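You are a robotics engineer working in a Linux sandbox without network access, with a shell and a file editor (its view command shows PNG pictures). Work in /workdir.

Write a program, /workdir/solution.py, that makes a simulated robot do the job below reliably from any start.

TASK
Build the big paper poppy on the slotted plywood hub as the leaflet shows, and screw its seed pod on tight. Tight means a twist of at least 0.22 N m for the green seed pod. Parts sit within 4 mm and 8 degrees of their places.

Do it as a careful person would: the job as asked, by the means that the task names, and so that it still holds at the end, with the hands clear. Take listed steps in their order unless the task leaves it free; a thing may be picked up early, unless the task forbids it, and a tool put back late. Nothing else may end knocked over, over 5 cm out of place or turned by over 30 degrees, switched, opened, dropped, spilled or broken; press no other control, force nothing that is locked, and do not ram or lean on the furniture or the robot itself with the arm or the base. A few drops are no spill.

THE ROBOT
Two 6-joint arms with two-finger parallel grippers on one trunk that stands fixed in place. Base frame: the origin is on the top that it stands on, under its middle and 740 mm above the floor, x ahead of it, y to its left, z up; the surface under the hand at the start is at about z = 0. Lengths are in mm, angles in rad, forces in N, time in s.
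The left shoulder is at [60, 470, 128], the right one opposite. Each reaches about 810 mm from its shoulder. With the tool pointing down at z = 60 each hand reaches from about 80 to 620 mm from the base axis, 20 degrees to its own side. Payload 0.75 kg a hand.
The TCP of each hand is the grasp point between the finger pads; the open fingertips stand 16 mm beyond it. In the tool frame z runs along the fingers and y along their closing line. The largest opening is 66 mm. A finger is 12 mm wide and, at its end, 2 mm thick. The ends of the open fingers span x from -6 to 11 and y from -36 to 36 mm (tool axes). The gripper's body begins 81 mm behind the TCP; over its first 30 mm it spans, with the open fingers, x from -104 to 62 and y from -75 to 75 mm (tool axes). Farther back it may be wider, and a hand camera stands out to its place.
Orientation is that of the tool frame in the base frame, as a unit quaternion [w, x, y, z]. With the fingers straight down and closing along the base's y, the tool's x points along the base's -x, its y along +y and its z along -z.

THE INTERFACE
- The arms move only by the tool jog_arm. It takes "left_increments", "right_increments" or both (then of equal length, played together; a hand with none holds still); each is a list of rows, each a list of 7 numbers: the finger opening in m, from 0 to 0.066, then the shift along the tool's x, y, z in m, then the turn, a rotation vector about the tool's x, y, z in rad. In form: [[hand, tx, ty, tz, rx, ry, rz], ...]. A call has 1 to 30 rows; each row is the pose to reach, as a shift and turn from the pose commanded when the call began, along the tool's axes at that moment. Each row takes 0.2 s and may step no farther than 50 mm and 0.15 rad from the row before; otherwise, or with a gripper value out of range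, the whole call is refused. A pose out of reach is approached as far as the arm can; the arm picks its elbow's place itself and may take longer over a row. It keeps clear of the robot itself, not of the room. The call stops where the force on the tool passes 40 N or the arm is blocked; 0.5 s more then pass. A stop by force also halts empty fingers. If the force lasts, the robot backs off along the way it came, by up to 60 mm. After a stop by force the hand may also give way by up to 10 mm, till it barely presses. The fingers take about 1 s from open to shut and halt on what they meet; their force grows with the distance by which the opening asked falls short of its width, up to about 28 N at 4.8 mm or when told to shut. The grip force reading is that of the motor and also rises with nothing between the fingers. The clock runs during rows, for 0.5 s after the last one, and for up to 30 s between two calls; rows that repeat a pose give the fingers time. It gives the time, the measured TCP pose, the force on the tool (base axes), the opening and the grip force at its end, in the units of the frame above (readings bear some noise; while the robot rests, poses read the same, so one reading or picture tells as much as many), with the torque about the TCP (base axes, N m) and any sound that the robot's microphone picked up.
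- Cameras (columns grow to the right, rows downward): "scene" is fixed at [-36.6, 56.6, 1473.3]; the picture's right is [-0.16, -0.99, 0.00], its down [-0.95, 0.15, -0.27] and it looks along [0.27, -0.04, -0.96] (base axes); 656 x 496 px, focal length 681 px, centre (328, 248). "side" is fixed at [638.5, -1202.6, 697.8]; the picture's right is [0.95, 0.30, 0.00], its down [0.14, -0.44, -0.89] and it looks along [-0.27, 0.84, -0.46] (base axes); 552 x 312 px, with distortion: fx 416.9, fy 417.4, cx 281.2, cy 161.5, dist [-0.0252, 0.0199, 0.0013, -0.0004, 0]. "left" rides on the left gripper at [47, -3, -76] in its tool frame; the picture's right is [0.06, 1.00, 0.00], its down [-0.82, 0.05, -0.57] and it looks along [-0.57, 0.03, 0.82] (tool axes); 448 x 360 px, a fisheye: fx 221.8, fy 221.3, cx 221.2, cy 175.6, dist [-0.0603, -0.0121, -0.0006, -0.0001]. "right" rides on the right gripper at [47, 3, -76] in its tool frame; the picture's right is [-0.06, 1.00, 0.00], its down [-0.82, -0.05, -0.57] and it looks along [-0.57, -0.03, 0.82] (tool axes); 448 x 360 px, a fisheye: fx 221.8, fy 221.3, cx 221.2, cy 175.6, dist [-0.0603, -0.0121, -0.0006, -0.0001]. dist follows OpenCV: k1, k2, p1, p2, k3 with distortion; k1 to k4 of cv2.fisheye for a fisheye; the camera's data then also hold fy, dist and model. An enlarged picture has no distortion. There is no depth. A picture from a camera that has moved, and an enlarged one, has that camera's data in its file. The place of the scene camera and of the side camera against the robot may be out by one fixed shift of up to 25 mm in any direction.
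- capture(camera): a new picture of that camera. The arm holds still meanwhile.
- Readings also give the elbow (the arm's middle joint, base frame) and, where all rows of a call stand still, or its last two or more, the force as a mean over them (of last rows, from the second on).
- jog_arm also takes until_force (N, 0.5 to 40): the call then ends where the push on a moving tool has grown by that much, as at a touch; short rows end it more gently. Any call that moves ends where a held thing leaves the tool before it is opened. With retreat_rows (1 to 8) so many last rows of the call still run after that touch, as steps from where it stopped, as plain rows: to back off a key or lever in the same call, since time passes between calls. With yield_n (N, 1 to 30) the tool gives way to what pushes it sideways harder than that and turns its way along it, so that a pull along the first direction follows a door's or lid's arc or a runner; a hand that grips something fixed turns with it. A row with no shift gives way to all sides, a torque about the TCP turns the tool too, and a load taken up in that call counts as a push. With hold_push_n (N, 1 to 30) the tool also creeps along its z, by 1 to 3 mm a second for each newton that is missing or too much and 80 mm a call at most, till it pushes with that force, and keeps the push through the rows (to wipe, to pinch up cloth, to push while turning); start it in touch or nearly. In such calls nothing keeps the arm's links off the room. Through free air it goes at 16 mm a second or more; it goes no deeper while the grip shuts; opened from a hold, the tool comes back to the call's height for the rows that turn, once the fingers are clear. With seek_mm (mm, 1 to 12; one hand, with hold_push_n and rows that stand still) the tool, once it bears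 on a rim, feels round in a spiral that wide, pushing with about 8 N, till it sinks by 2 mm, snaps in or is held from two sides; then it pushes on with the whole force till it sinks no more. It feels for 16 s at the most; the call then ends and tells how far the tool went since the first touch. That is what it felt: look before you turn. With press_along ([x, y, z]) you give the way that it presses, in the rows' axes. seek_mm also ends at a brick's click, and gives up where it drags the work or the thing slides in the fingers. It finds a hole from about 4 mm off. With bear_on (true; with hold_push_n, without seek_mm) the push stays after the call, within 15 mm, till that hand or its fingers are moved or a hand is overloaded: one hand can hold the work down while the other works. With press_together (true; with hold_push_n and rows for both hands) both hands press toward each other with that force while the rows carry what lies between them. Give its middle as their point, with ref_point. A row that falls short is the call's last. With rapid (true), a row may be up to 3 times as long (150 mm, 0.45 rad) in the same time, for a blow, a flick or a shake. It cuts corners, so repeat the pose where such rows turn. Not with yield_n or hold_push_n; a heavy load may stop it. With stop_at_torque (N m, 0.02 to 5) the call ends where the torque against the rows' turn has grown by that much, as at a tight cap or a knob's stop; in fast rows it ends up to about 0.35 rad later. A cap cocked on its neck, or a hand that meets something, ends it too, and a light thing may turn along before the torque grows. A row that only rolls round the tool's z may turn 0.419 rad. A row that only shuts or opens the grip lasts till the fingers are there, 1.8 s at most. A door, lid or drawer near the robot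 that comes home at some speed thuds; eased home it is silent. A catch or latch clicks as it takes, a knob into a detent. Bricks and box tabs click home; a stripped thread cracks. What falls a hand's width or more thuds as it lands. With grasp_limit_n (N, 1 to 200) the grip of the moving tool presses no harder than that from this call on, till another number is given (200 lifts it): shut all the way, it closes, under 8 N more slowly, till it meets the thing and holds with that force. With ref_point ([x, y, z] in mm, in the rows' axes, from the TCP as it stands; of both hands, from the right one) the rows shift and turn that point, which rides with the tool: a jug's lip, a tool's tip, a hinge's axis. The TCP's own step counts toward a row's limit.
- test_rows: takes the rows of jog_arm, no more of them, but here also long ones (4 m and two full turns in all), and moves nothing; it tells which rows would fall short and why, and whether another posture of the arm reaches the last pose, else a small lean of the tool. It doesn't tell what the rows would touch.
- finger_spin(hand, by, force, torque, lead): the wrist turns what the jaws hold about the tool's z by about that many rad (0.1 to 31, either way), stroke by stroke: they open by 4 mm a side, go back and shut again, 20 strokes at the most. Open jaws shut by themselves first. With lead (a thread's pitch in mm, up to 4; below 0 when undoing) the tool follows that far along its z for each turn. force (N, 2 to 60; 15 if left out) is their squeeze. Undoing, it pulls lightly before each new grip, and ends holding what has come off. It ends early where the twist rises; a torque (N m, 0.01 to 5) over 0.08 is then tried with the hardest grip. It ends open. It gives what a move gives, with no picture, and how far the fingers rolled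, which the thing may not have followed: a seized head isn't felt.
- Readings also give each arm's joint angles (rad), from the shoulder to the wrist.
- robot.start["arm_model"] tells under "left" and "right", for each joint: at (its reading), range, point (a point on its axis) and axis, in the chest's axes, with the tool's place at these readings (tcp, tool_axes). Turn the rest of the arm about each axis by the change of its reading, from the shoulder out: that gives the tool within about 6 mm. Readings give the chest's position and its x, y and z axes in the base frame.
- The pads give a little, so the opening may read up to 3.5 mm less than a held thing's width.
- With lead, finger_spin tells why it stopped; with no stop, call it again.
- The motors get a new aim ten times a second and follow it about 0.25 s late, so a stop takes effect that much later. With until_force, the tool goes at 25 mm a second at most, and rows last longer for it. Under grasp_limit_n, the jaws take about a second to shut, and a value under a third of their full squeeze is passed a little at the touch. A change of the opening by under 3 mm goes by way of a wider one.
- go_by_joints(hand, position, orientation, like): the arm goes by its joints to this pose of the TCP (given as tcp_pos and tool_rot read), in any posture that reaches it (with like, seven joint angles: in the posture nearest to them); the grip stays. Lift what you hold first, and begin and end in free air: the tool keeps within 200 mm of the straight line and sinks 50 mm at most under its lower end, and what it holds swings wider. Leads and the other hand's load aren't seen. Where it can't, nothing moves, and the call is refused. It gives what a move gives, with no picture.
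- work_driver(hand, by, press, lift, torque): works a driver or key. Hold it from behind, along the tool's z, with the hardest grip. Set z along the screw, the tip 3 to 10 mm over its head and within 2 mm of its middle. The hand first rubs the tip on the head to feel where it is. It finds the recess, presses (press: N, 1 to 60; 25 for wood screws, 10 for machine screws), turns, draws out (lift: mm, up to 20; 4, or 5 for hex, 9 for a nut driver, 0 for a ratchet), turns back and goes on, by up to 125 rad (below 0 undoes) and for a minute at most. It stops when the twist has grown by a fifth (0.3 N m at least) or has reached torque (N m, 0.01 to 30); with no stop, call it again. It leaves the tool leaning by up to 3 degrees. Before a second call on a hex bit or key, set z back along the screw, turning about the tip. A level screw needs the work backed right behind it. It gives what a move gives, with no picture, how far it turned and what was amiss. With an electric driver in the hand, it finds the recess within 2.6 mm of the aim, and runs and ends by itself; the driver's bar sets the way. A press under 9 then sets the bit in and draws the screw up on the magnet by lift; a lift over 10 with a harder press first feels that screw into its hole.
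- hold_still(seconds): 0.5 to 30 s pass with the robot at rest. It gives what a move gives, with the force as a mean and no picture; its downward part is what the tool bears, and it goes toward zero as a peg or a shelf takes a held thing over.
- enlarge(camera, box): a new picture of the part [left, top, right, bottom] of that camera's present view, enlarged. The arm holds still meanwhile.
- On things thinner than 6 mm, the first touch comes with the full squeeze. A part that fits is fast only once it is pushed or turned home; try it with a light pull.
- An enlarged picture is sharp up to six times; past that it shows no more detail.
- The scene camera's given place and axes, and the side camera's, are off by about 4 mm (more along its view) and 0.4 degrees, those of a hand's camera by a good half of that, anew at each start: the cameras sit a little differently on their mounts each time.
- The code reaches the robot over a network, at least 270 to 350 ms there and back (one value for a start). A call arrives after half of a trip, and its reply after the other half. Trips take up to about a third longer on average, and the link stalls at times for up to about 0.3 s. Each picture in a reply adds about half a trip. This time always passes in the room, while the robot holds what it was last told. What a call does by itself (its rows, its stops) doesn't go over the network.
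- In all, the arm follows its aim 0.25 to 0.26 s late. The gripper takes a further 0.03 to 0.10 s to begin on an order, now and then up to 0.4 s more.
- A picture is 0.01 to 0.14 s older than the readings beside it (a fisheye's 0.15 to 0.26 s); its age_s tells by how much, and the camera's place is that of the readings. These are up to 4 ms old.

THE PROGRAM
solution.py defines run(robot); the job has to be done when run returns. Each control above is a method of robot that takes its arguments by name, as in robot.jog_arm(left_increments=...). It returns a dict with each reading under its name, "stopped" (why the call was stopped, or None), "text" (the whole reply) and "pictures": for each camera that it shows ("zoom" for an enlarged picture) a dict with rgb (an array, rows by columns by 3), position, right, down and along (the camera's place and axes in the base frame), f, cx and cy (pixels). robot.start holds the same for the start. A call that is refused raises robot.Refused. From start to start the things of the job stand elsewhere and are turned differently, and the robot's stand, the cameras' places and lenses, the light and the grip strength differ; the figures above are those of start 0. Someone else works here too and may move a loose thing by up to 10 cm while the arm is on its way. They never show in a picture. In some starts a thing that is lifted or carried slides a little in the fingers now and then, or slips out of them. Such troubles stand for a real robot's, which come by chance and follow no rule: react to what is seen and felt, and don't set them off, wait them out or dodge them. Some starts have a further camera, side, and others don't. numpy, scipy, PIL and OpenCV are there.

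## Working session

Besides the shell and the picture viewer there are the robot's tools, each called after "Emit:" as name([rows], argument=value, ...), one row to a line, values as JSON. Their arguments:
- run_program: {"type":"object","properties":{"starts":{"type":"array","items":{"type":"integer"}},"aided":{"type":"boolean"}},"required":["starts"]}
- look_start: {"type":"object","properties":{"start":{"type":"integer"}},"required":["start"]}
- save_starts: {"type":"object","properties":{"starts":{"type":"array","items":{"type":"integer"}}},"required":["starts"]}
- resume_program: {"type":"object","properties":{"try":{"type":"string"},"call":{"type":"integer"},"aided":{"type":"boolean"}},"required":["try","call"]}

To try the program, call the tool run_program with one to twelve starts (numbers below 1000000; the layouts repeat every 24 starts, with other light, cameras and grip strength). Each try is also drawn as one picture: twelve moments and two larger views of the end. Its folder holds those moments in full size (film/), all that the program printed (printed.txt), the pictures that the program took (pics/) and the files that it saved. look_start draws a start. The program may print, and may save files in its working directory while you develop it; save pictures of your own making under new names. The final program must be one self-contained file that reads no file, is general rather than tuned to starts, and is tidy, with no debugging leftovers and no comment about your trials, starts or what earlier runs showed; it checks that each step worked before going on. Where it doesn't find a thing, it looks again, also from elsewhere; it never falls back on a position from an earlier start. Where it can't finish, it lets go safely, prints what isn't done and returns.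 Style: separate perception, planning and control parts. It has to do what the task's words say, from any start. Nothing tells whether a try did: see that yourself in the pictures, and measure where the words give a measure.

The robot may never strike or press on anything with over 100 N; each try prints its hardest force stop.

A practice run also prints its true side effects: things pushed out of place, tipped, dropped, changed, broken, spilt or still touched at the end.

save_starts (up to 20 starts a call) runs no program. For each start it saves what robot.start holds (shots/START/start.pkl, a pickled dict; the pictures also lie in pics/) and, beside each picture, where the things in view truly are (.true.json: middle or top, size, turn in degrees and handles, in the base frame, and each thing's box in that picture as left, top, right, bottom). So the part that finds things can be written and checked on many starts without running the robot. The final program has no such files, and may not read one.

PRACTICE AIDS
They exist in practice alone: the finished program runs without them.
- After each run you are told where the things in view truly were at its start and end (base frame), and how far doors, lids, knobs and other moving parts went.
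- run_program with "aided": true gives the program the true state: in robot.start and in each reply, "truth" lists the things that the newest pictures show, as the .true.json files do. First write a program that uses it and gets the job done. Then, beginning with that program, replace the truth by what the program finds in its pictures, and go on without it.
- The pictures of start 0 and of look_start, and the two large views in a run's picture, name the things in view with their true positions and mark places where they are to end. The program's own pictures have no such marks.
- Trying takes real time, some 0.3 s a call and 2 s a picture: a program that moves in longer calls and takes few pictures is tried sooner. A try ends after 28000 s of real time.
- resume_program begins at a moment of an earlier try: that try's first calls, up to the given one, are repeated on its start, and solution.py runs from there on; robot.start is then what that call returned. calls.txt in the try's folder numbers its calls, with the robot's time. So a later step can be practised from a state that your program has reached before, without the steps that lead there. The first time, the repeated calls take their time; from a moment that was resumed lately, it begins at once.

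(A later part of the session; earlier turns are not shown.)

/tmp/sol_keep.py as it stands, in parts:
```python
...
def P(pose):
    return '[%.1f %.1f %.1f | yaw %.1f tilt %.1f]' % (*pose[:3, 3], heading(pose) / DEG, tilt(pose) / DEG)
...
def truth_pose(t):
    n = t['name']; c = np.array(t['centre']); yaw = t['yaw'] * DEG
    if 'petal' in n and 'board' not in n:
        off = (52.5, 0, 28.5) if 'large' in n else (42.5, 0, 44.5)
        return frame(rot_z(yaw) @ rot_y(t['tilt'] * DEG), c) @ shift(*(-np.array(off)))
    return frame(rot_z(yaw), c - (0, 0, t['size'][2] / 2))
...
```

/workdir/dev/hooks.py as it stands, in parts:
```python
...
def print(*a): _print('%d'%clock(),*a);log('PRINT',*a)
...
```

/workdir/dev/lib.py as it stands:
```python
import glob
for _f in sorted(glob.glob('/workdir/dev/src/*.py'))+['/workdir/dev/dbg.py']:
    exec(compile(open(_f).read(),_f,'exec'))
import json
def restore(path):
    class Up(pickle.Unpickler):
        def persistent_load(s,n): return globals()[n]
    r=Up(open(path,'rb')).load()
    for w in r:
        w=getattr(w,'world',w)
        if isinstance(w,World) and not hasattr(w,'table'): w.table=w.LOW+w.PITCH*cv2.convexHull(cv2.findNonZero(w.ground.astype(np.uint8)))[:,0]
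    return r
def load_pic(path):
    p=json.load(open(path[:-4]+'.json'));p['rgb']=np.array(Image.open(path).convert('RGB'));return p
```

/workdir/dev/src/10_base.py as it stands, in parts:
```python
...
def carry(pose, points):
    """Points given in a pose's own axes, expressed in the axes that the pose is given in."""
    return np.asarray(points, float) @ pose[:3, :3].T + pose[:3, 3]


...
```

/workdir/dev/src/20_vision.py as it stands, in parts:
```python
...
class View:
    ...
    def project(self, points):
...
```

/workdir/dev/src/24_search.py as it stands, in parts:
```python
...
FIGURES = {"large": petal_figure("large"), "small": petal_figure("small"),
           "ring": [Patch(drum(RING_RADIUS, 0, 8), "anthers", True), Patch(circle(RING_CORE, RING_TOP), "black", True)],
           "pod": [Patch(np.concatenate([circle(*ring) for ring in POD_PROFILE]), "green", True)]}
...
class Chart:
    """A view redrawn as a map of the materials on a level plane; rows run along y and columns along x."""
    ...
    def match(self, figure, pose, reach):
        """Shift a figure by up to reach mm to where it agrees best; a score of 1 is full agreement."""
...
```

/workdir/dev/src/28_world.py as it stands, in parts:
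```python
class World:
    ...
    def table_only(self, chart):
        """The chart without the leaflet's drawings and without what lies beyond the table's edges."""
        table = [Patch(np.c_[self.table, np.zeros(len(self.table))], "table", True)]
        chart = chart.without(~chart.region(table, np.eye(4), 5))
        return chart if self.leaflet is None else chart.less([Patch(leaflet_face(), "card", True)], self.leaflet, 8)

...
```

View /workdir/v/a.png

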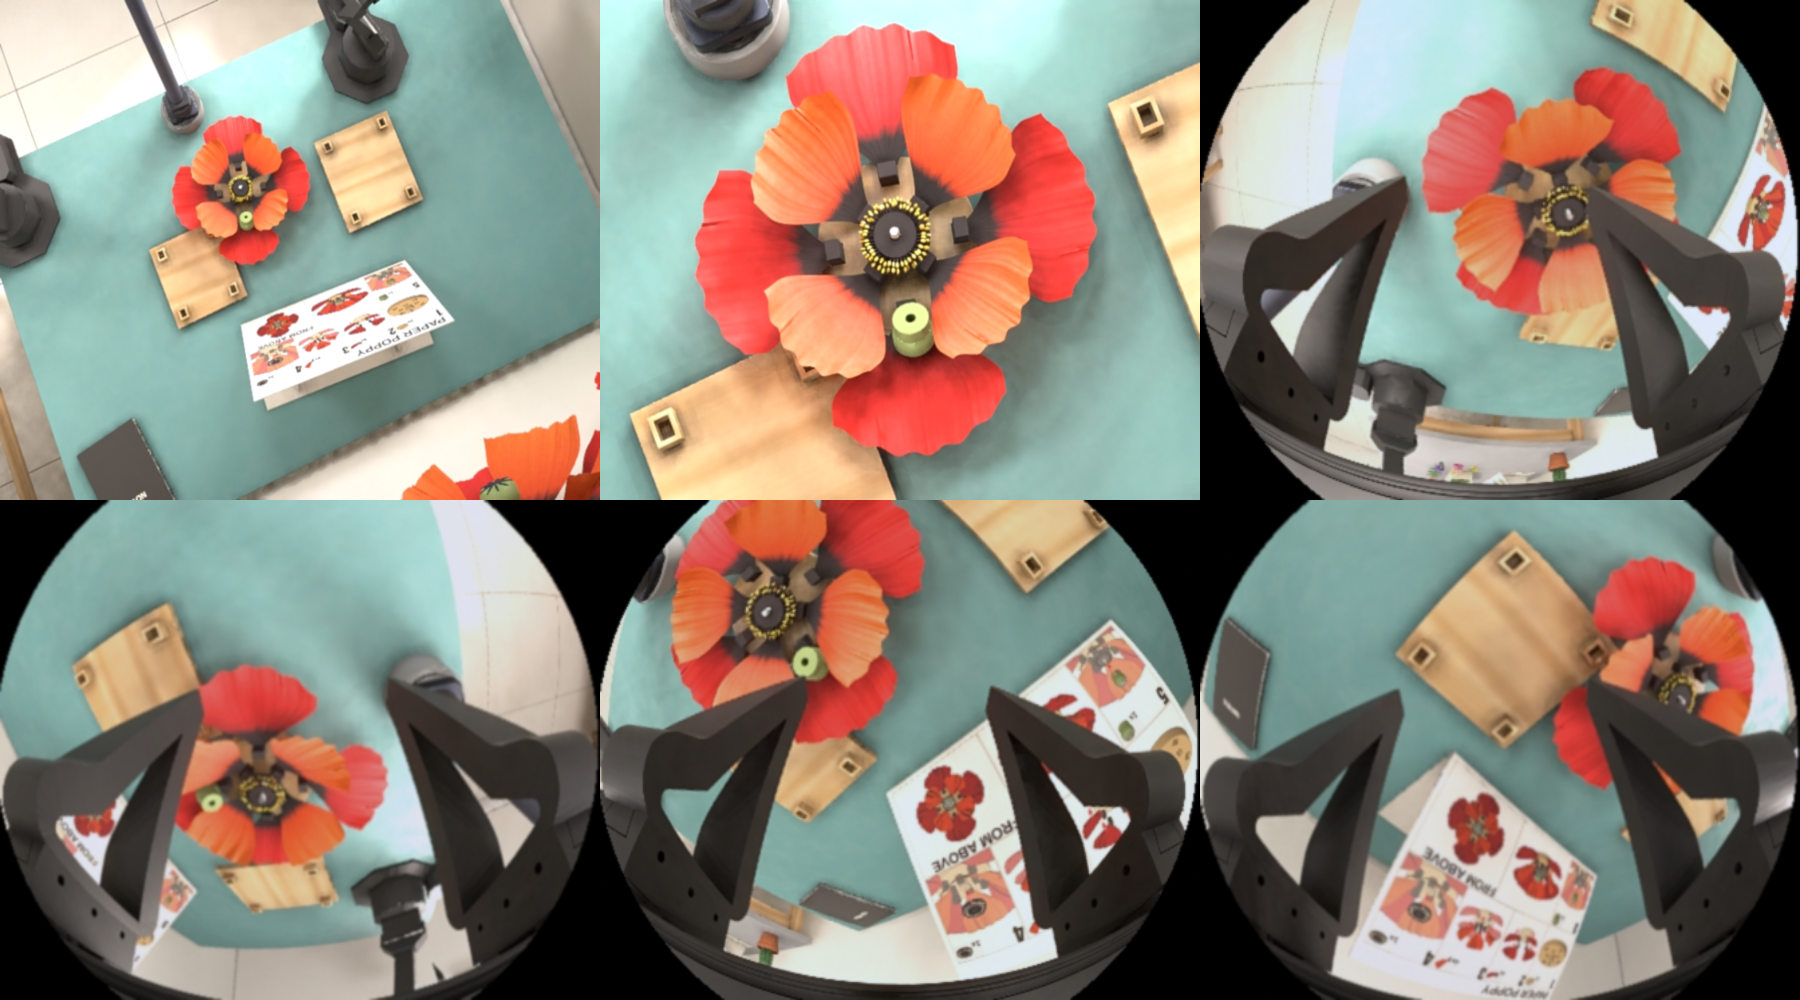

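View /workdir/v/b.png

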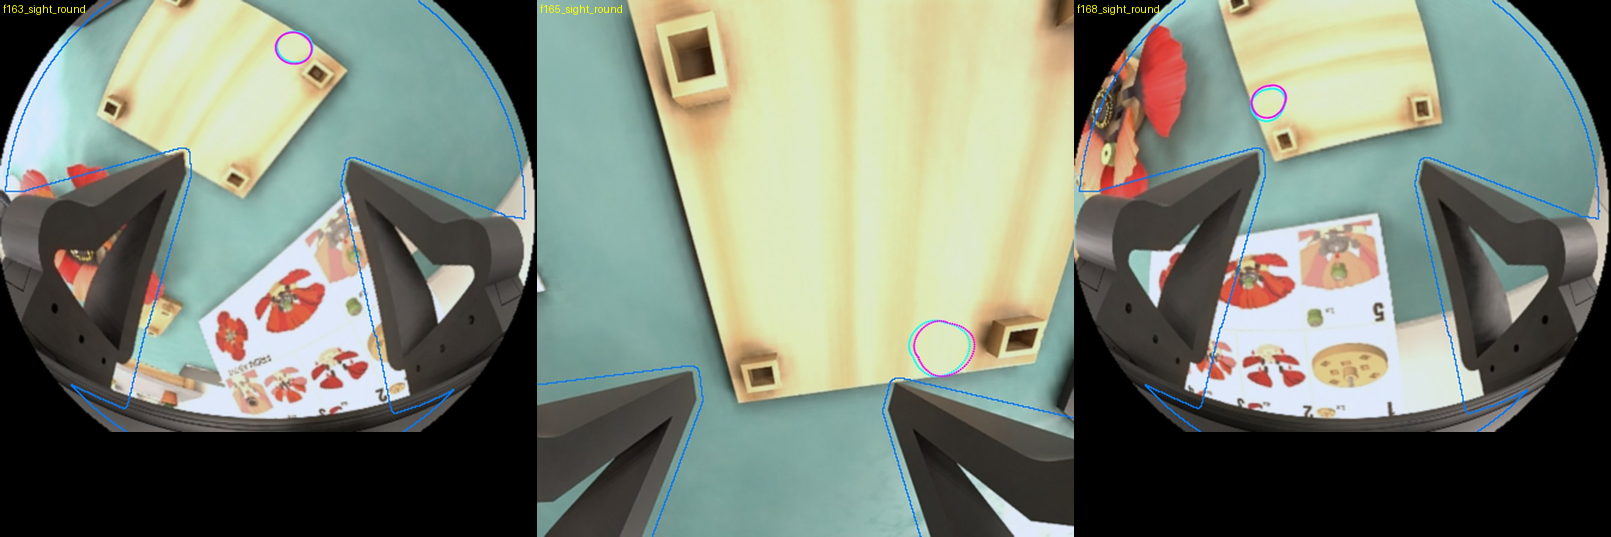

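```bash
cd /workdir/dev; for s in 157 161 163; do echo == $s; grep "DROPPED\|PRINT\|PLAN" ../runs/047_start$s/log.txt | awk '/DROPPED pod/{f=1} f' | grep -v "dropped on purpose" | cut -c1-170 | uniq | tail -22; done; echo; grep "DROPPED\|PRINT\|PLAN" ../runs/047_start161/log.txt | awk '$1<2000' | grep -v "fit" | cut -c1-160 | head -40
```

```text
== 157
1151 DROPPED pod at [306.5 8.3 95.7 | yaw 140.0 tilt 0.1] rel [-16.  -17.4  95.5]
1178 PLAN turn left pod [304.3 7.7 86.9 | yaw -131.3 tilt 174.1]->None [328.3 428.1 17.0 | yaw -180.0 tilt 90.0] cost 5.4 lean 138
1222 PLAN fit left pod [336.0 466.8 0.0 | yaw 0.0 tilt 0.0]->pod [329.9 11.2 50.1 | yaw 169.8 tilt 0.0] cost 0.3 lean 0
1227 PLAN turn left pod [326.2 465.2 15.3 | yaw -149.2 tilt 90.0]->None [329.6 445.3 3.0 | yaw -120.0 tilt 10.0] cost 0.4 lean 54
1260 PLAN fit left pod [338.0 460.8 0.0 | yaw 0.0 tilt 0.0]->pod [329.9 11.2 50.1 | yaw 169.8 tilt 0.0] cost 0.3 lean 0
1264 PLAN fit left pod [328.7 448.4 -0.1 | yaw -0.0 tilt 0.0]->pod [329.9 11.2 50.1 | yaw 169.8 tilt 0.0] cost 0.3 lean 0
1287 DROPPED pod at [281.9 -31.9 112.5 | yaw 169.8 tilt 0.9] rel [ -8.9 -63.9 112.4]
1353 PLAN fit right pod [311.9 -197.3 0.0 | yaw 0.0 tilt 0.0]->pod [329.9 11.2 50.1 | yaw 139.8 tilt 0.0] cost 1.3 lean 0
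1366 PRINT Setback: a seed pod isn't where it was.
1515 PLAN tip right hub [329.9 11.2 0.1 | yaw -40.2 tilt 0.0]->None [588.1 -414.8 176.4 | yaw -58.6 tilt 80.0] cost 1.2 lean 0
1521 PLAN tip right hub [330.4 12.0 -0.7 | yaw -40.1 tilt 0.0]->None [576.8 -424.1 176.4 | yaw -59.1 tilt 80.0] cost 1.2 lean 0
1598 PLAN fit right pod [352.0 -232.4 0.0 | yaw 0.0 tilt 0.0]->pod [330.1 11.6 49.4 | yaw 139.6 tilt 0.0] cost 1.6 lean 0
1605 PLAN turn right pod [345.6 -213.8 26.5 | yaw -75.9 tilt 85.0]->None [482.8 -167.4 0.0 | yaw 90.0 tilt 0.0] cost 0.6 lean 36
1638 PLAN fit right pod [482.3 -170.3 0.0 | yaw 0.0 tilt 0.0]->pod [330.1 11.6 49.4 | yaw 139.6 tilt 0.0] cost 0.9 lean 0
1646 PLAN fit right pod [482.3 -166.4 1.8 | yaw 0.0 tilt 0.0]->pod [330.1 11.6 49.4 | yaw 139.6 tilt 0.0] cost 0.9 lean 0
1681 PRINT dev limit
== 161
2072 DROPPED pod at [266.3 -7.7 123.7 | yaw 172.7 tilt 0.9] rel [-50.4 -28.8 122.2]
2102 PRINT Setback: a seed pod isn't where it was.
2254 PLAN tip right hub [319.8 14.6 1.5 | yaw -7.0 tilt 0.0]->None [426.6 -66.6 176.4 | yaw 112.7 tilt 80.0] cost 1.2 lean 0
2260 PLAN tip right hub [319.4 14.5 -0.0 | yaw -7.0 tilt 0.0]->None [426.6 -66.6 176.4 | yaw 112.7 tilt 80.0] cost 1.2 lean 0
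2336 PLAN fit right pod [388.1 -398.7 0.0 | yaw 0.0 tilt 0.0]->pod [318.9 14.9 50.9 | yaw 173.0 tilt 0.0] cost 0.3 lean 0
2341 PLAN turn right pod [394.5 -409.9 18.4 | yaw -81.8 tilt 97.6]->None [444.1 -150.3 3.0 | yaw 90.0 tilt 10.0] cost 0.3 lean 48
2371 PLAN fit right pod [444.2 -148.3 0.0 | yaw 0.0 tilt 0.0]->pod [318.9 14.9 50.9 | yaw 173.0 tilt 0.0] cost 0.3 lean 0
2378 PLAN fit right pod [445.3 -148.9 0.8 | yaw 0.0 tilt 0.0]->pod [318.9 14.9 50.9 | yaw 173.0 tilt 0.0] cost 0.3 lean 0
2403 DROPPED pod at [343.9 8.1 98.6 | yaw 172.8 tilt 0.2] rel [25.7 -3.7 97.7]
2562 PLAN tip right hub [322.0 16.0 0.0 | yaw 7.5 tilt 0.0]->None [431.2 -84.5 176.4 | yaw 110.8 tilt 80.0] cost 1.2 lean 0
2567 PLAN tip right hub [320.7 14.6 0.3 | yaw 6.5 tilt 0.0]->None [435.3 -70.4 176.4 | yaw 111.9 tilt 80.0] cost 1.2 lean 0
2641 PLAN fit right pod [608.5 -418.7 0.0 | yaw 0.0 tilt 0.0]->pod [320.2 14.9 50.7 | yaw -173.6 tilt 0.0] cost 0.6 lean 0
2648 PLAN turn right pod [623.4 -417.3 10.2 | yaw -179.5 tilt 79.6]->None [482.8 -113.4 5.8 | yaw 90.0 tilt 20.0] cost 0.4 lean 60
2679 PLAN fit right pod [484.3 -114.2 0.0 | yaw 0.0 tilt 0.0]->pod [320.2 14.9 50.7 | yaw -173.6 tilt 0.0] cost 0.6 lean 0
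2686 PLAN fit right pod [484.7 -115.0 -0.1 | yaw 0.0 tilt 0.1]->pod [320.2 14.9 50.7 | yaw -173.6 tilt 0.0] cost 0.6 lean 0
2727 PRINT dev limit
== 163
1789 PLAN shift right hub [255.2 50.0 0.1 | yaw 32.8 tilt 0.0]->None [462.1 -330.0 0.0 | yaw 17.8 tilt 0.0] cost 1.0 lean 0
1971 PLAN tip right hub [462.1 -330.0 0.0 | yaw 17.8 tilt 0.0]->None [337.9 10.1 176.4 | yaw -5.3 tilt 80.0] cost 1.7 lean 0
1977 PLAN tip right hub [460.6 -330.6 -1.4 | yaw 17.5 tilt 0.0]->None [337.9 10.1 176.4 | yaw -5.3 tilt 80.0] cost 1.7 lean 0
2047 PLAN fit right pod [-18.6 -80.1 0.0 | yaw 0.0 tilt 0.0]->pod [460.6 -330.3 49.5 | yaw -162.4 tilt 0.0] cost 1.2 lean 20
2060 PLAN turn right pod [-8.4 -72.6 31.8 | yaw 180.0 tilt 180.0]->None [489.1 -100.8 17.0 | yaw -120.0 tilt 90.0] cost 5.2 lean 126
2113 PLAN fit right pod [498.3 -112.2 0.0 | yaw 0.0 tilt 0.0]->pod [460.6 -330.3 49.5 | yaw -162.4 tilt 0.0] cost 0.3 lean 0
2124 PLAN turn right pod [482.1 -101.7 13.9 | yaw -46.5 tilt 88.9]->None [497.6 -105.7 10.3 | yaw -30.0 tilt 20.0] cost 0.8 lean 78
2168 PLAN fit right pod [444.2 -74.1 0.0 | yaw 0.0 tilt 0.0]->pod [460.6 -330.3 49.5 | yaw -132.4 tilt 0.0] cost 0.3 lean 0
2176 PLAN turn right pod [442.2 -71.7 30.0 | yaw 180.0 tilt 180.0]->None [489.1 -100.8 17.2 | yaw 150.0 tilt 90.0] cost 5.2 lean 144
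2223 PLAN fit right pod [502.3 -120.2 0.0 | yaw 0.0 tilt 0.0]->pod [460.6 -330.3 49.5 | yaw -162.4 tilt 0.0] cost 0.3 lean 0
2233 PLAN turn right pod [485.0 -110.7 15.8 | yaw 134.9 tilt 90.4]->None [497.6 -105.7 10.3 | yaw -30.0 tilt 20.0] cost 1.2 lean 78
2267 PLAN fit right pod [496.3 -106.2 0.0 | yaw 0.0 tilt 0.0]->pod [460.6 -330.3 49.5 | yaw -162.4 tilt 0.0] cost 0.3 lean 0
2278 PLAN fit right pod [492.7 -103.9 0.7 | yaw 0.0 tilt 0.0]->pod [460.6 -330.3 49.5 | yaw -162.4 tilt 0.0] cost 0.3 lean 0
2301 DROPPED pod at [469.2 -333.0 87.3 | yaw -161.6 tilt 0.2] rel [ 7.4 -5.2 87.8]
2412 PLAN turn right pod [539.3 -326.3 57.4 | yaw -68.3 tilt 144.6]->None [489.1 -100.8 17.0 | yaw 60.0 tilt 90.0] cost 6.0 lean 126
2425 PRINT Setback: the fingers have landed on something.
2445 PLAN turn right pod [541.5 -325.5 55.3 | yaw -71.9 tilt 155.9]->None [450.5 -100.8 17.0 | yaw 60.0 tilt 90.0] cost 6.1 lean 138
2486 PLAN fit right pod [474.2 -106.2 0.0 | yaw 0.0 tilt 0.0]->pod [470.6 -344.3 49.5 | yaw -132.4 tilt 0.0] cost 0.6 lean 0
2494 PLAN turn right pod [457.0 -99.1 15.4 | yaw -42.1 tilt 87.9]->None [459.0 -105.7 5.8 | yaw -30.0 tilt 20.0] cost 0.6 lean 72
2533 PLAN fit right pod [460.2 -112.2 0.0 | yaw 0.0 tilt 0.0]->pod [470.6 -344.3 49.5 | yaw -132.4 tilt 0.0] cost 0.6 lean 0
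2541 PLAN fit right pod [457.5 -108.9 0.9 | yaw -0.0 tilt 0.0]->pod [470.6 -344.3 49.5 | yaw -132.4 tilt 0.0] cost 0.6 lean 0
2593 PRINT dev limit

  90 PLAN shift left pod [510.3 50.1 0.0 | yaw 0.0 tilt 0.0]->None [193.1 147.7 0.0 | yaw 0.0 tilt 0.0] cost 0.6 lean 10
 107 PLAN shift left pod [508.1 49.3 0.7 | yaw 0.0 tilt 0.0]->None [193.1 147.7 0.0 | yaw 0.0 tilt 0.0] cost 0.6 lean 10
 144 PLAN shift left small [150.4 62.7 3.9 | yaw -69.0 tilt 41.0]->None [136.0 113.6 3.9 | yaw 160.0 tilt 41.0] cost 0.4 lean 12
 154 PLAN shift left small [151.0 63.3 4.9 | yaw -70.2 tilt 41.0]->None [136.0 113.6 3.9 | yaw 160.0 tilt 41.0] cost 0.4 lean 12
 586 PLAN shift left hub [354.1 1.6 0.4 | yaw 4.6 tilt 0.0]->None [310.5 9.4 0.0 | yaw -10.4 tilt 0.0] cost 0.1 lean 0
 605 PLAN shift left hub [354.5 1.9 -0.4 | yaw 4.6 tilt 0.0]->None [310.5 9.4 0.0 | yaw -10.4 tilt 0.0] cost 0.1 lean 0
1802 DROPPED ring at [326.2 18.3 67.2 | yaw 170.2 tilt 0.9] rel [ 9.6 13.2 67.3]
1803 PRINT Setback: dropped on purpose.
1855 DROPPED ring at [323.2 -1.7 83.2 | yaw -10.3 tilt 0.6] rel [10.3 -7.  83.3]
1856 PRINT Setback: dropped on purpose.
1927 DROPPED ring at [311.3 4.4 78.1 | yaw -40.4 tilt 0.1] rel [-2.6 -3.2 78.3]
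1928 PRINT Setback: dropped on purpose.
```

```bash
cd /workdir/dev; grep "SURVEY\|PRINT\|PLAN\|STEP" ../runs/047_start161/log.txt | awk '$1<800' | cut -c1-150 | awk '{k=$2" "$4" "$5" "$6; if(k!=p)print; p=k}' | head -50; echo; grep "SURVEY\|PRINT\|PLAN\|CAL\|DROPP" ../runs/047_start163/log.txt | awk '$1<1700' | cut -c1-150 | awk '{k=$2" "$4" "$5" "$6; if(k!=p)print; p=k}' | head -70
```

```text
   2 STEP call 2 fitted []
  17 SURVEY 1 missing [] hub [354.0 -2.0 0.0 | yaw 4.0 tilt 0.0] l[197 458   2] l[520 448   2] s[ 485 -120    4]
  90 STEP call 38 fitted []
  90 SURVEY 2 missing [] hub [352.6 4.6 0.0 | yaw 3.8 tilt 0.0] l[197 464   2] l[518 454   2] s[ 481 -116    4]
  90 PLAN shift left pod [510.3 50.1 0.0 | yaw 0.0 tilt 0.0]->None [193.1 147.7 0.0 | yaw 0.0 tilt 0.0] cost 0.6 lean 10
 107 PLAN shift left pod [508.1 49.3 0.7 | yaw 0.0 tilt 0.0]->None [193.1 147.7 0.0 | yaw 0.0 tilt 0.0] cost 0.6 lean 10
 134 STEP call 57 fitted []
 144 SURVEY 3 missing [] hub [352.6 4.6 0.0 | yaw 3.8 tilt 0.0] l[197 464   2] l[518 454   2] s[ 481 -116    4]
 144 PLAN shift left small [150.4 62.7 3.9 | yaw -69.0 tilt 41.0]->None [136.0 113.6 3.9 | yaw 160.0 tilt 41.0] cost 0.4 lean 12
 154 PLAN shift left small [151.0 63.3 4.9 | yaw -70.2 tilt 41.0]->None [136.0 113.6 3.9 | yaw 160.0 tilt 41.0] cost 0.4 lean 12
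 183 STEP call 80 fitted []
 194 SURVEY 4 missing ['small'] hub [352.6 4.6 0.0 | yaw 3.8 tilt 0.0] l[197 464   2] l[518 454   2] s[ 481 -116    4]
 203 SURVEY 6 missing ['small', 'small'] hub [352.6 4.6 0.0 | yaw 3.8 tilt 0.0] l[197 464   2] l[518 454   2] s[ 481 -116    4]
 219 SURVEY 7 missing ['small'] hub [352.6 4.6 0.0 | yaw 3.8 tilt 0.0] l[197 464   2] l[518 454   2] s[ 481 -116    4]
 323 SURVEY 16 missing ['small', 'small'] hub [352.6 4.6 0.0 | yaw 3.8 tilt 0.0] l[197 464   2] l[518 454   2] s[ 477 -132    4]
 340 SURVEY 17 missing [] hub [352.6 4.6 0.0 | yaw 3.8 tilt 0.0] l[197 464   2] l[518 454   2] s[ 477 -132    4]
 340 PLAN fit left large [446.5 162.1 12.0 | yaw 75.0 tilt 5.0]->4 [300.7 1.1 4.0 | yaw -176.2 tilt 0.0] cost 0.4 lean 4
 356 PLAN fit left large [448.1 161.1 11.7 | yaw 74.6 tilt 5.9]->4 [300.7 1.1 4.0 | yaw -176.2 tilt 0.0] cost 0.5 lean 12
 427 STEP call 191 fitted ['4']
 440 SURVEY 18 missing ['small'] hub [354.1 1.6 0.4 | yaw 4.6 tilt 0.0] l[197 464   2] l[518 454   2] s[ 481 -116    4]
 449 SURVEY 20 missing ['small', 'small'] hub [354.1 1.6 0.4 | yaw 4.6 tilt 0.0] l[197 464   2] l[518 454   2] s[ 481 -116    4]
 516 SURVEY 25 missing ['small'] hub [354.1 1.6 0.4 | yaw 4.6 tilt 0.0] l[197 464   2] l[518 454   2] s[ 481 -116    4]
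 569 SURVEY 30 missing ['small', 'small'] hub [354.1 1.6 0.4 | yaw 4.6 tilt 0.0] l[197 464   2] l[518 454   2] s[ 475 -132    4]
 586 SURVEY 31 missing [] hub [354.1 1.6 0.4 | yaw 4.6 tilt 0.0] l[197 464   2] l[518 454   2] s[ 475 -132    4]
 586 PLAN shift left hub [354.1 1.6 0.4 | yaw 4.6 tilt 0.0]->None [310.5 9.4 0.0 | yaw -10.4 tilt 0.0] cost 0.1 lean 0
 605 PLAN shift left hub [354.5 1.9 -0.4 | yaw 4.6 tilt 0.0]->None [310.5 9.4 0.0 | yaw -10.4 tilt 0.0] cost 0.1 lean 0
 635 STEP call 273 fitted ['4']
 643 SURVEY 32 missing ['small'] hub [310.5 9.4 0.0 | yaw -10.4 tilt 0.0] l[197 464   2] l[518 454   2] s[ 481 -116    4]
 652 SURVEY 34 missing ['small', 'small'] hub [310.5 9.4 0.0 | yaw -10.4 tilt 0.0] l[197 464   2] l[518 454   2] s[ 481 -116    4]
 667 SURVEY 35 missing ['small', 'small', 'pod'] hub [310.5 9.4 0.0 | yaw -10.4 tilt 0.0] l[197 464   2] l[518 454   2] s[ 481 -116    4]
 685 SURVEY 36 missing ['small', 'small'] hub [310.5 9.4 0.0 | yaw -10.4 tilt 0.0] l[197 464   2] l[518 454   2] s[ 481 -116    4]
 721 SURVEY 39 missing ['small', 'pod'] hub [310.5 9.4 0.0 | yaw -10.4 tilt 0.0] l[197 464   2] l[518 454   2] s[ 481 -116    4]
 774 SURVEY 44 missing ['small', 'small'] hub [310.5 9.4 0.0 | yaw -10.4 tilt 0.0] l[197 464   2] l[518 454   2] s[ 477 -131    4]
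 791 SURVEY 45 missing [] hub [310.5 9.4 0.0 | yaw -10.4 tilt 0.0] l[197 464   2] l[518 454   2] s[ 473 -120    4]
 791 PLAN fit left large [281.2 209.5 12.0 | yaw 75.0 tilt 5.0]->6 [301.1 -41.7 4.0 | yaw -100.4 tilt 0.0] cost 0.4 lean 4

  16 SURVEY 1 missing [] hub [408.0 146.0 0.0 | yaw 41.5 tilt 0.0] l[541 500   2] s[470 -80   4] l[191 570   2]
  43 CAL [429.7 143.5 0.0 | yaw 39.8 tilt 0.0] 142.02 [-0.1, 0.4, -0.7, -0.7, -1.3, 0.6] [-0.0, 0.0, 0.0, 0.0, 0.0, -0.0] T[431.0 70.0 0.0 | yaw 41.0 
  43 PRINT Setback: the views of the hub disagree.
  55 SURVEY 2 missing [] hub [416.0 62.0 0.0 | yaw 41.5 tilt 0.0] l[541 500   2] s[470 -80   4] s[ 371 -345    4]
  82 CAL [436.1 66.7 0.0 | yaw 40.6 tilt 0.0] 1.25 [-0.2, -0.1, 0.1, -0.4, -1.7, -0.0] [0.0, 0.0, 0.0, -0.0, 0.0, 0.0] T[431.0 70.0 0.0 | yaw 41.0 til
 121 CAL [435.3 65.9 0.0 | yaw 40.5 tilt 0.0] 1.26 [-0.3, -0.1, 0.1, -0.5, -1.7, 0.0] [0.7, 0.4, -0.3, -3.4, 0.3, -1.2] T[431.0 70.0 0.0 | yaw 41.0 ti
 132 SURVEY 3 missing [] hub [435.3 65.9 0.0 | yaw 40.5 tilt 0.0] l[559 504   2] s[490 -76   4] l[253 292  12]
 132 PLAN shift left ring [235.8 150.3 0.0 | yaw 0.0 tilt 0.0]->None [96.6 -108.3 0.0 | yaw 0.0 tilt 0.0] cost 0.3 lean 0
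 145 PLAN shift left ring [236.7 148.1 1.9 | yaw -0.0 tilt 0.0]->None [96.6 -108.3 0.0 | yaw 0.0 tilt 0.0] cost 0.3 lean 0
 183 SURVEY 4 missing [] hub [435.3 65.9 0.0 | yaw 40.5 tilt 0.0] l[559 504   2] s[490 -76   4] l[253 292  12]
 183 PLAN shift left pod [181.7 -20.0 0.0 | yaw 0.0 tilt 0.0]->None [386.2 206.8 0.0 | yaw 0.0 tilt 0.0] cost 0.1 lean 0
 194 PLAN shift left pod [185.3 -17.9 0.5 | yaw 0.0 tilt 0.0]->None [386.2 206.8 0.0 | yaw 0.0 tilt 0.0] cost 0.1 lean 0
 230 SURVEY 5 missing [] hub [435.3 65.9 0.0 | yaw 40.5 tilt 0.0] l[559 504   2] s[490 -76   4] l[253 292  12]
 230 PLAN shift left hub [435.3 65.9 0.0 | yaw 40.5 tilt 0.0]->None [272.6 47.1 0.0 | yaw 10.5 tilt 0.0] cost 0.1 lean 0
 238 PLAN shift left hub [436.0 65.6 -0.3 | yaw 40.5 tilt 0.0]->None [272.6 47.1 0.0 | yaw 10.5 tilt 0.0] cost 0.1 lean 0
 263 DROPPED hub at [40.3 119.8 78.1 | yaw 40.6 tilt 0.9] rel [-265.7  297.4   78.3]
 264 PRINT Setback: dropped on purpose.
 276 SURVEY 6 missing ['small'] hub [8.0 88.0 0.0 | yaw 33.5 tilt 0.0] l[559 504   2] s[490 -76   4] l[253 292  12]
 418 SURVEY 19 missing [] hub [24.0 72.0 0.0 | yaw 24.5 tilt 0.0] l[559 504   2] s[490 -76   4] l[253 292  12]
 446 PRINT Setback: a small petal isn't where it was.
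 458 SURVEY 20 missing ['small'] hub [24.0 72.0 0.0 | yaw 24.5 tilt 0.0] l[559 504   2] s[490 -76   4] l[253 292  12]
 601 PLAN shift left hub [24.0 72.0 0.0 | yaw 26.5 tilt 0.0]->None [272.6 47.1 0.0 | yaw 10.5 tilt 0.0] cost 1.0 lean 20
 618 PLAN shift left hub [29.2 94.2 20.5 | yaw 30.3 tilt 18.7]->None [272.6 47.1 0.0 | yaw 10.5 tilt 0.0] cost 1.2 lean 20
 660 SURVEY 34 missing [] hub [272.6 47.1 0.0 | yaw 10.5 tilt 0.0] l[559 504   2] s[490 -78   4] l[253 292  12]
 660 PLAN fit left large [252.6 292.0 12.0 | yaw 93.0 tilt 5.0]->4 [221.5 37.7 4.0 | yaw -169.5 tilt 0.0] cost 0.4 lean 4
 665 PLAN fit left large [257.3 287.3 13.9 | yaw 92.6 tilt 7.1]->4 [221.5 37.7 4.0 | yaw -169.5 tilt 0.0] cost 0.4 lean 12
 732 SURVEY 35 missing [] hub [274.4 45.3 -0.6 | yaw 18.5 tilt 0.0] l[559 504   2] s[490 -78   4] l[211 574   2]
 732 PLAN shift right hub [274.4 45.3 -0.6 | yaw 18.5 tilt 0.0]->None [253.7 47.1 0.0 | yaw 33.5 tilt 0.0] cost 0.1 lean 0
 740 PLAN shift right hub [275.1 45.0 0.3 | yaw 18.4 tilt 0.0]->None [253.7 47.1 0.0 | yaw 33.4 tilt 0.0] cost 0.1 lean 0
 778 SURVEY 36 missing [] hub [253.7 47.1 0.0 | yaw 33.4 tilt 0.0] l[559 504   2] s[490 -78   4] l[211 574   2]
 778 PLAN fit left large [424.5 298.0 12.0 | yaw 93.0 tilt 5.0]->6 [282.3 3.7 4.0 | yaw -56.6 tilt 0.0] cost 0.5 lean 4
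 785 PLAN fit left large [428.8 294.3 14.7 | yaw 92.6 tilt 7.1]->6 [282.3 3.7 4.0 | yaw -56.6 tilt 0.0] cost 0.5 lean 12
 832 SURVEY 37 missing [] hub [253.2 49.3 -0.5 | yaw 33.7 tilt 0.0] l[559 504   2] s[490 -78   4] l[211 574   2]
 832 PLAN fit left large [210.6 574.2 2.2 | yaw 21.0 tilt 22.0]->0 [296.4 78.1 3.5 | yaw 33.7 tilt 0.0] cost 0.5 lean 12
 836 PLAN fit left large [215.4 565.9 -0.1 | yaw 20.1 tilt 21.3]->0 [296.4 78.1 3.5 | yaw 33.7 tilt 0.0] cost 0.5 lean 12
 885 SURVEY 38 missing [] hub [253.5 49.0 -0.7 | yaw 33.4 tilt 0.0] l[559 504   2] s[490 -78   4] s[ 390 -338    4]
 885 PLAN fit left large [558.7 504.2 2.2 | yaw 96.0 tilt 22.0]->2 [224.9 92.4 3.3 | yaw 123.4 tilt 0.0] cost 1.0 lean 4
 891 PLAN fit left large [559.6 493.1 1.8 | yaw 96.1 tilt 21.5]->2 [224.9 92.4 3.3 | yaw 123.4 tilt 0.0] cost 1.0 lean 4
 958 SURVEY 39 missing [] hub [254.0 48.1 -0.4 | yaw 33.3 tilt 0.0] s[490 -78   4] s[ 390 -338    4] s[ 116 -278    4]
 958 PLAN fit left small [65.1 129.7 3.9 | yaw 168.0 tilt 41.0]->7 [281.5 42.4 3.6 | yaw -11.7 tilt 0.0] cost 0.6 lean 12
 969 PLAN fit left small [72.9 129.6 1.1 | yaw 167.1 tilt 40.0]->7 [281.5 42.4 3.6 | yaw -11.7 tilt 0.0] cost 0.6 lean 12
1075 SURVEY 40 missing [] hub [254.5 47.6 -0.6 | yaw 33.3 tilt 0.0] s[490 -78   4] s[ 390 -338    4] s[ 116 -278    4]
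1075 PLAN fit right small [115.6 -278.3 3.9 | yaw -18.0 tilt 41.0]->3 [227.1 53.2 3.4 | yaw 168.3 tilt 0.0] cost 0.6 lean 12
1080 PLAN fit right small [116.5 -269.5 3.8 | yaw -17.5 tilt 40.6]->3 [227.1 53.2 3.4 | yaw 168.3 tilt 0.0] cost 0.6 lean 12
1135 SURVEY 41 missing [] hub [255.1 50.0 0.1 | yaw 32.9 tilt 0.0] s[490 -78   4] s[ 390 -338    4] r[  97 -108    0]
1135 PLAN fit right small [390.5 -337.7 3.9 | yaw 6.0 tilt 41.0]->1 [261.0 77.4 4.1 | yaw 77.9 tilt 0.0] cost 0.6 lean 12
1141 PLAN fit right small [386.1 -329.3 3.5 | yaw 5.1 tilt 41.1]->1 [261.0 77.4 4.1 | yaw 77.9 tilt 0.0] cost 0.6 lean 12
1205 SURVEY 42 missing [] hub [255.1 49.6 0.4 | yaw 32.9 tilt 0.0] s[490 -78   4] r[  97 -108    0] p[386 207   0]
1205 PLAN shift right small [490.2 -78.0 3.9 | yaw -138.0 tilt 41.0]->None [456.2 -47.3 3.9 | yaw -80.0 tilt 41.0] cost 1.6 lean 28
1219 PLAN shift right small [487.2 -72.8 2.4 | yaw -136.9 tilt 40.5]->None [456.2 -47.3 3.9 | yaw -80.0 tilt 41.0] cost 1.6 lean 28
1269 SURVEY 43 missing [] hub [255.1 49.6 0.4 | yaw 32.9 tilt 0.0] s[456 -47   4] r[  93 -120    0] p[386 207   0]
1269 PLAN fit right small [456.2 -47.3 3.9 | yaw -80.0 tilt 41.0]->5 [249.3 22.3 4.4 | yaw -102.1 tilt 0.0] cost 1.5 lean 4
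1276 PLAN fit right small [455.9 -47.1 -0.2 | yaw -88.4 tilt 36.7]->5 [249.3 22.3 4.4 | yaw -102.1 tilt 0.0] cost 1.5 lean 4
1332 SURVEY 44 missing [] hub [254.8 49.9 0.5 | yaw 32.8 tilt 0.0] r[  93 -120    0] p[386 207   0]
1332 PLAN fit right ring [92.5 -120.4 0.0 | yaw 0.0 tilt 0.0]->ring [254.8 49.9 38.5 | yaw -147.2 tilt 0.0] cost 0.0 lean 0
1340 PLAN fit right ring [97.6 -111.0 2.8 | yaw 0.0 tilt 0.0]->ring [254.8 49.9 38.5 | yaw -117.2 tilt 0.0] cost 0.0 lean 0
1363 DROPPED ring at [260.0 63.2 83.0 | yaw -117.0 tilt 0.3] rel [11.5  8.3 82.5]
1364 PRINT Setback: dropped on purpose.
1378 SURVEY 45 missing ['ring'] hub [254.8 49.9 0.5 | yaw 32.8 tilt 0.0] p[386 207   0]
1378 SURVEY 46 missing [] hub [254.8 49.9 0.5 | yaw 32.8 tilt 0.0] p[386 207   0] r[256  72  38]
1386 PLAN shift left ring [261.3 69.1 46.1 | yaw 34.4 tilt 29.4]->None [38.6 167.4 0.0 | yaw 0.0 tilt 0.0] cost 1.6 lean 40
1431 SURVEY 47 missing [] hub [254.8 49.9 0.5 | yaw 32.8 tilt 0.0] p[386 207   0] r[261  70  47]
1438 PLAN shift left ring [264.9 67.6 45.3 | yaw 89.0 tilt 29.7]->None [38.6 128.0 0.0 | yaw 0.0 tilt 0.0] cost 1.5 lean 40
1488 SURVEY 48 missing [] hub [254.8 49.9 0.5 | yaw 32.8 tilt 0.0] p[386 207   0] r[264  69  47]
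1495 PLAN fit left ring [266.9 66.6 44.2 | yaw 30.2 tilt 35.1]->ring [254.8 49.9 38.5 | yaw -147.2 tilt 0.0] cost 0.9 lean 20
1522 DROPPED ring at [239.7 39.0 80.7 | yaw -147.9 tilt 0.2] rel [-18.6  -1.   80.2]
1523 PRINT Setback: dropped on purpose.
1533 SURVEY 49 missing ['ring'] hub [254.8 49.9 0.5 | yaw 32.8 tilt 0.0] p[386 207   0]
1533 SURVEY 50 missing [] hub [254.8 49.9 0.5 | yaw 32.8 tilt 0.0] p[386 207   0] r[233  33  38]
1541 PLAN fit left ring [241.8 35.2 44.0 | yaw 180.0 tilt 35.1]->ring [254.8 49.9 38.5 | yaw 2.8 tilt 0.0] cost 1.1 lean 30
```

```bash
cd /workdir/dev; cat > t_161.py <<'E'
from lib import *
ims=[]
b,start=restore('../runs/047_start161/state0080.pkl')
for p in b.world.loose: print(p.kind,P(p.pose))
for n in (4,6,16):
    v,w,truth=restore('../runs/047_start161/survey%03d.pkl'%n);v.rgb=v.rgb.astype(np.float32)
    if n==4:
        for t in truth:
            if 'small' in t['name'] and 'board' not in t['name']: print(t['name'],P(truth_pose(t)))
    chart=b.world.table_only(Chart(v,w.LOW,w.HIGH,10.,2.))
    for p in b.world.loose:
        if p.kind=='small':
            m=chart.match(FIGURES[p.kind],p.pose,16);print(n,P(p.pose),'%.2f %.2f'%(m.score,m.clash))
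    im=np.clip(v.rgb,0,255).astype(np.uint8).copy();im[v.covered>0]//=2
    for p in b.world.loose:
        for patch in FIGURES[p.kind]: cv2.polylines(im,[np.int32(v.project(carry(p.pose,patch.points)))],True,(255,0,255),1)
    ims.append(cv2.resize(im,(int(im.shape[1]*700/im.shape[0]),700)))
Image.fromarray(np.hstack(ims)).save('../v/a.png')
E
python3 t_161.py
```

```text
large [196.6 463.9 2.2 | yaw 54.0 tilt 22.0]
large [517.6 454.2 2.2 | yaw 75.0 tilt 22.0]
small [480.9 -116.2 3.9 | yaw -63.0 tilt 41.0]
large [281.2 209.5 12.0 | yaw 75.0 tilt 5.0]
small [537.3 -301.5 3.9 | yaw -102.0 tilt 41.0]
large [446.5 162.1 12.0 | yaw 75.0 tilt 5.0]
small [136.0 113.6 3.9 | yaw 160.0 tilt 41.0]
small [106.3 -338.0 3.9 | yaw 72.0 tilt 41.0]
pod [193.1 147.7 0.0 | yaw 0.0 tilt 0.0]
ring [137.7 240.4 0.0 | yaw 0.0 tilt 0.0]
small orange petal [140.2 108.0 3.3 | yaw 159.0 tilt 41.0]
small orange petal [483.1 -120.5 3.3 | yaw -65.0 tilt 41.0]
small orange petal [106.1 -337.9 2.6 | yaw 71.0 tilt 27.0]
small orange petal [537.7 -308.1 3.3 | yaw -102.0 tilt 41.0]
4 [480.9 -116.2 3.9 | yaw -63.0 tilt 41.0] 0.85 0.06
4 [537.3 -301.5 3.9 | yaw -102.0 tilt 41.0] 0.84 0.07
4 [136.0 113.6 3.9 | yaw 160.0 tilt 41.0] 0.07 0.45
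4 [106.3 -338.0 3.9 | yaw 72.0 tilt 41.0] 0.74 0.12
6 [480.9 -116.2 3.9 | yaw -63.0 tilt 41.0] 0.01 0.00
6 [537.3 -301.5 3.9 | yaw -102.0 tilt 41.0] 0.01 0.00
6 [136.0 113.6 3.9 | yaw 160.0 tilt 41.0] -0.41 0.70
6 [106.3 -338.0 3.9 | yaw 72.0 tilt 41.0] 0.01 0.49
16 [480.9 -116.2 3.9 | yaw -63.0 tilt 41.0] 0.00 -0.00
16 [537.3 -301.5 3.9 | yaw -102.0 tilt 41.0] 0.00 -0.00
16 [136.0 113.6 3.9 | yaw 160.0 tilt 41.0] -0.45 0.69
16 [106.3 -338.0 3.9 | yaw 72.0 tilt 41.0] -0.26 0.58
```

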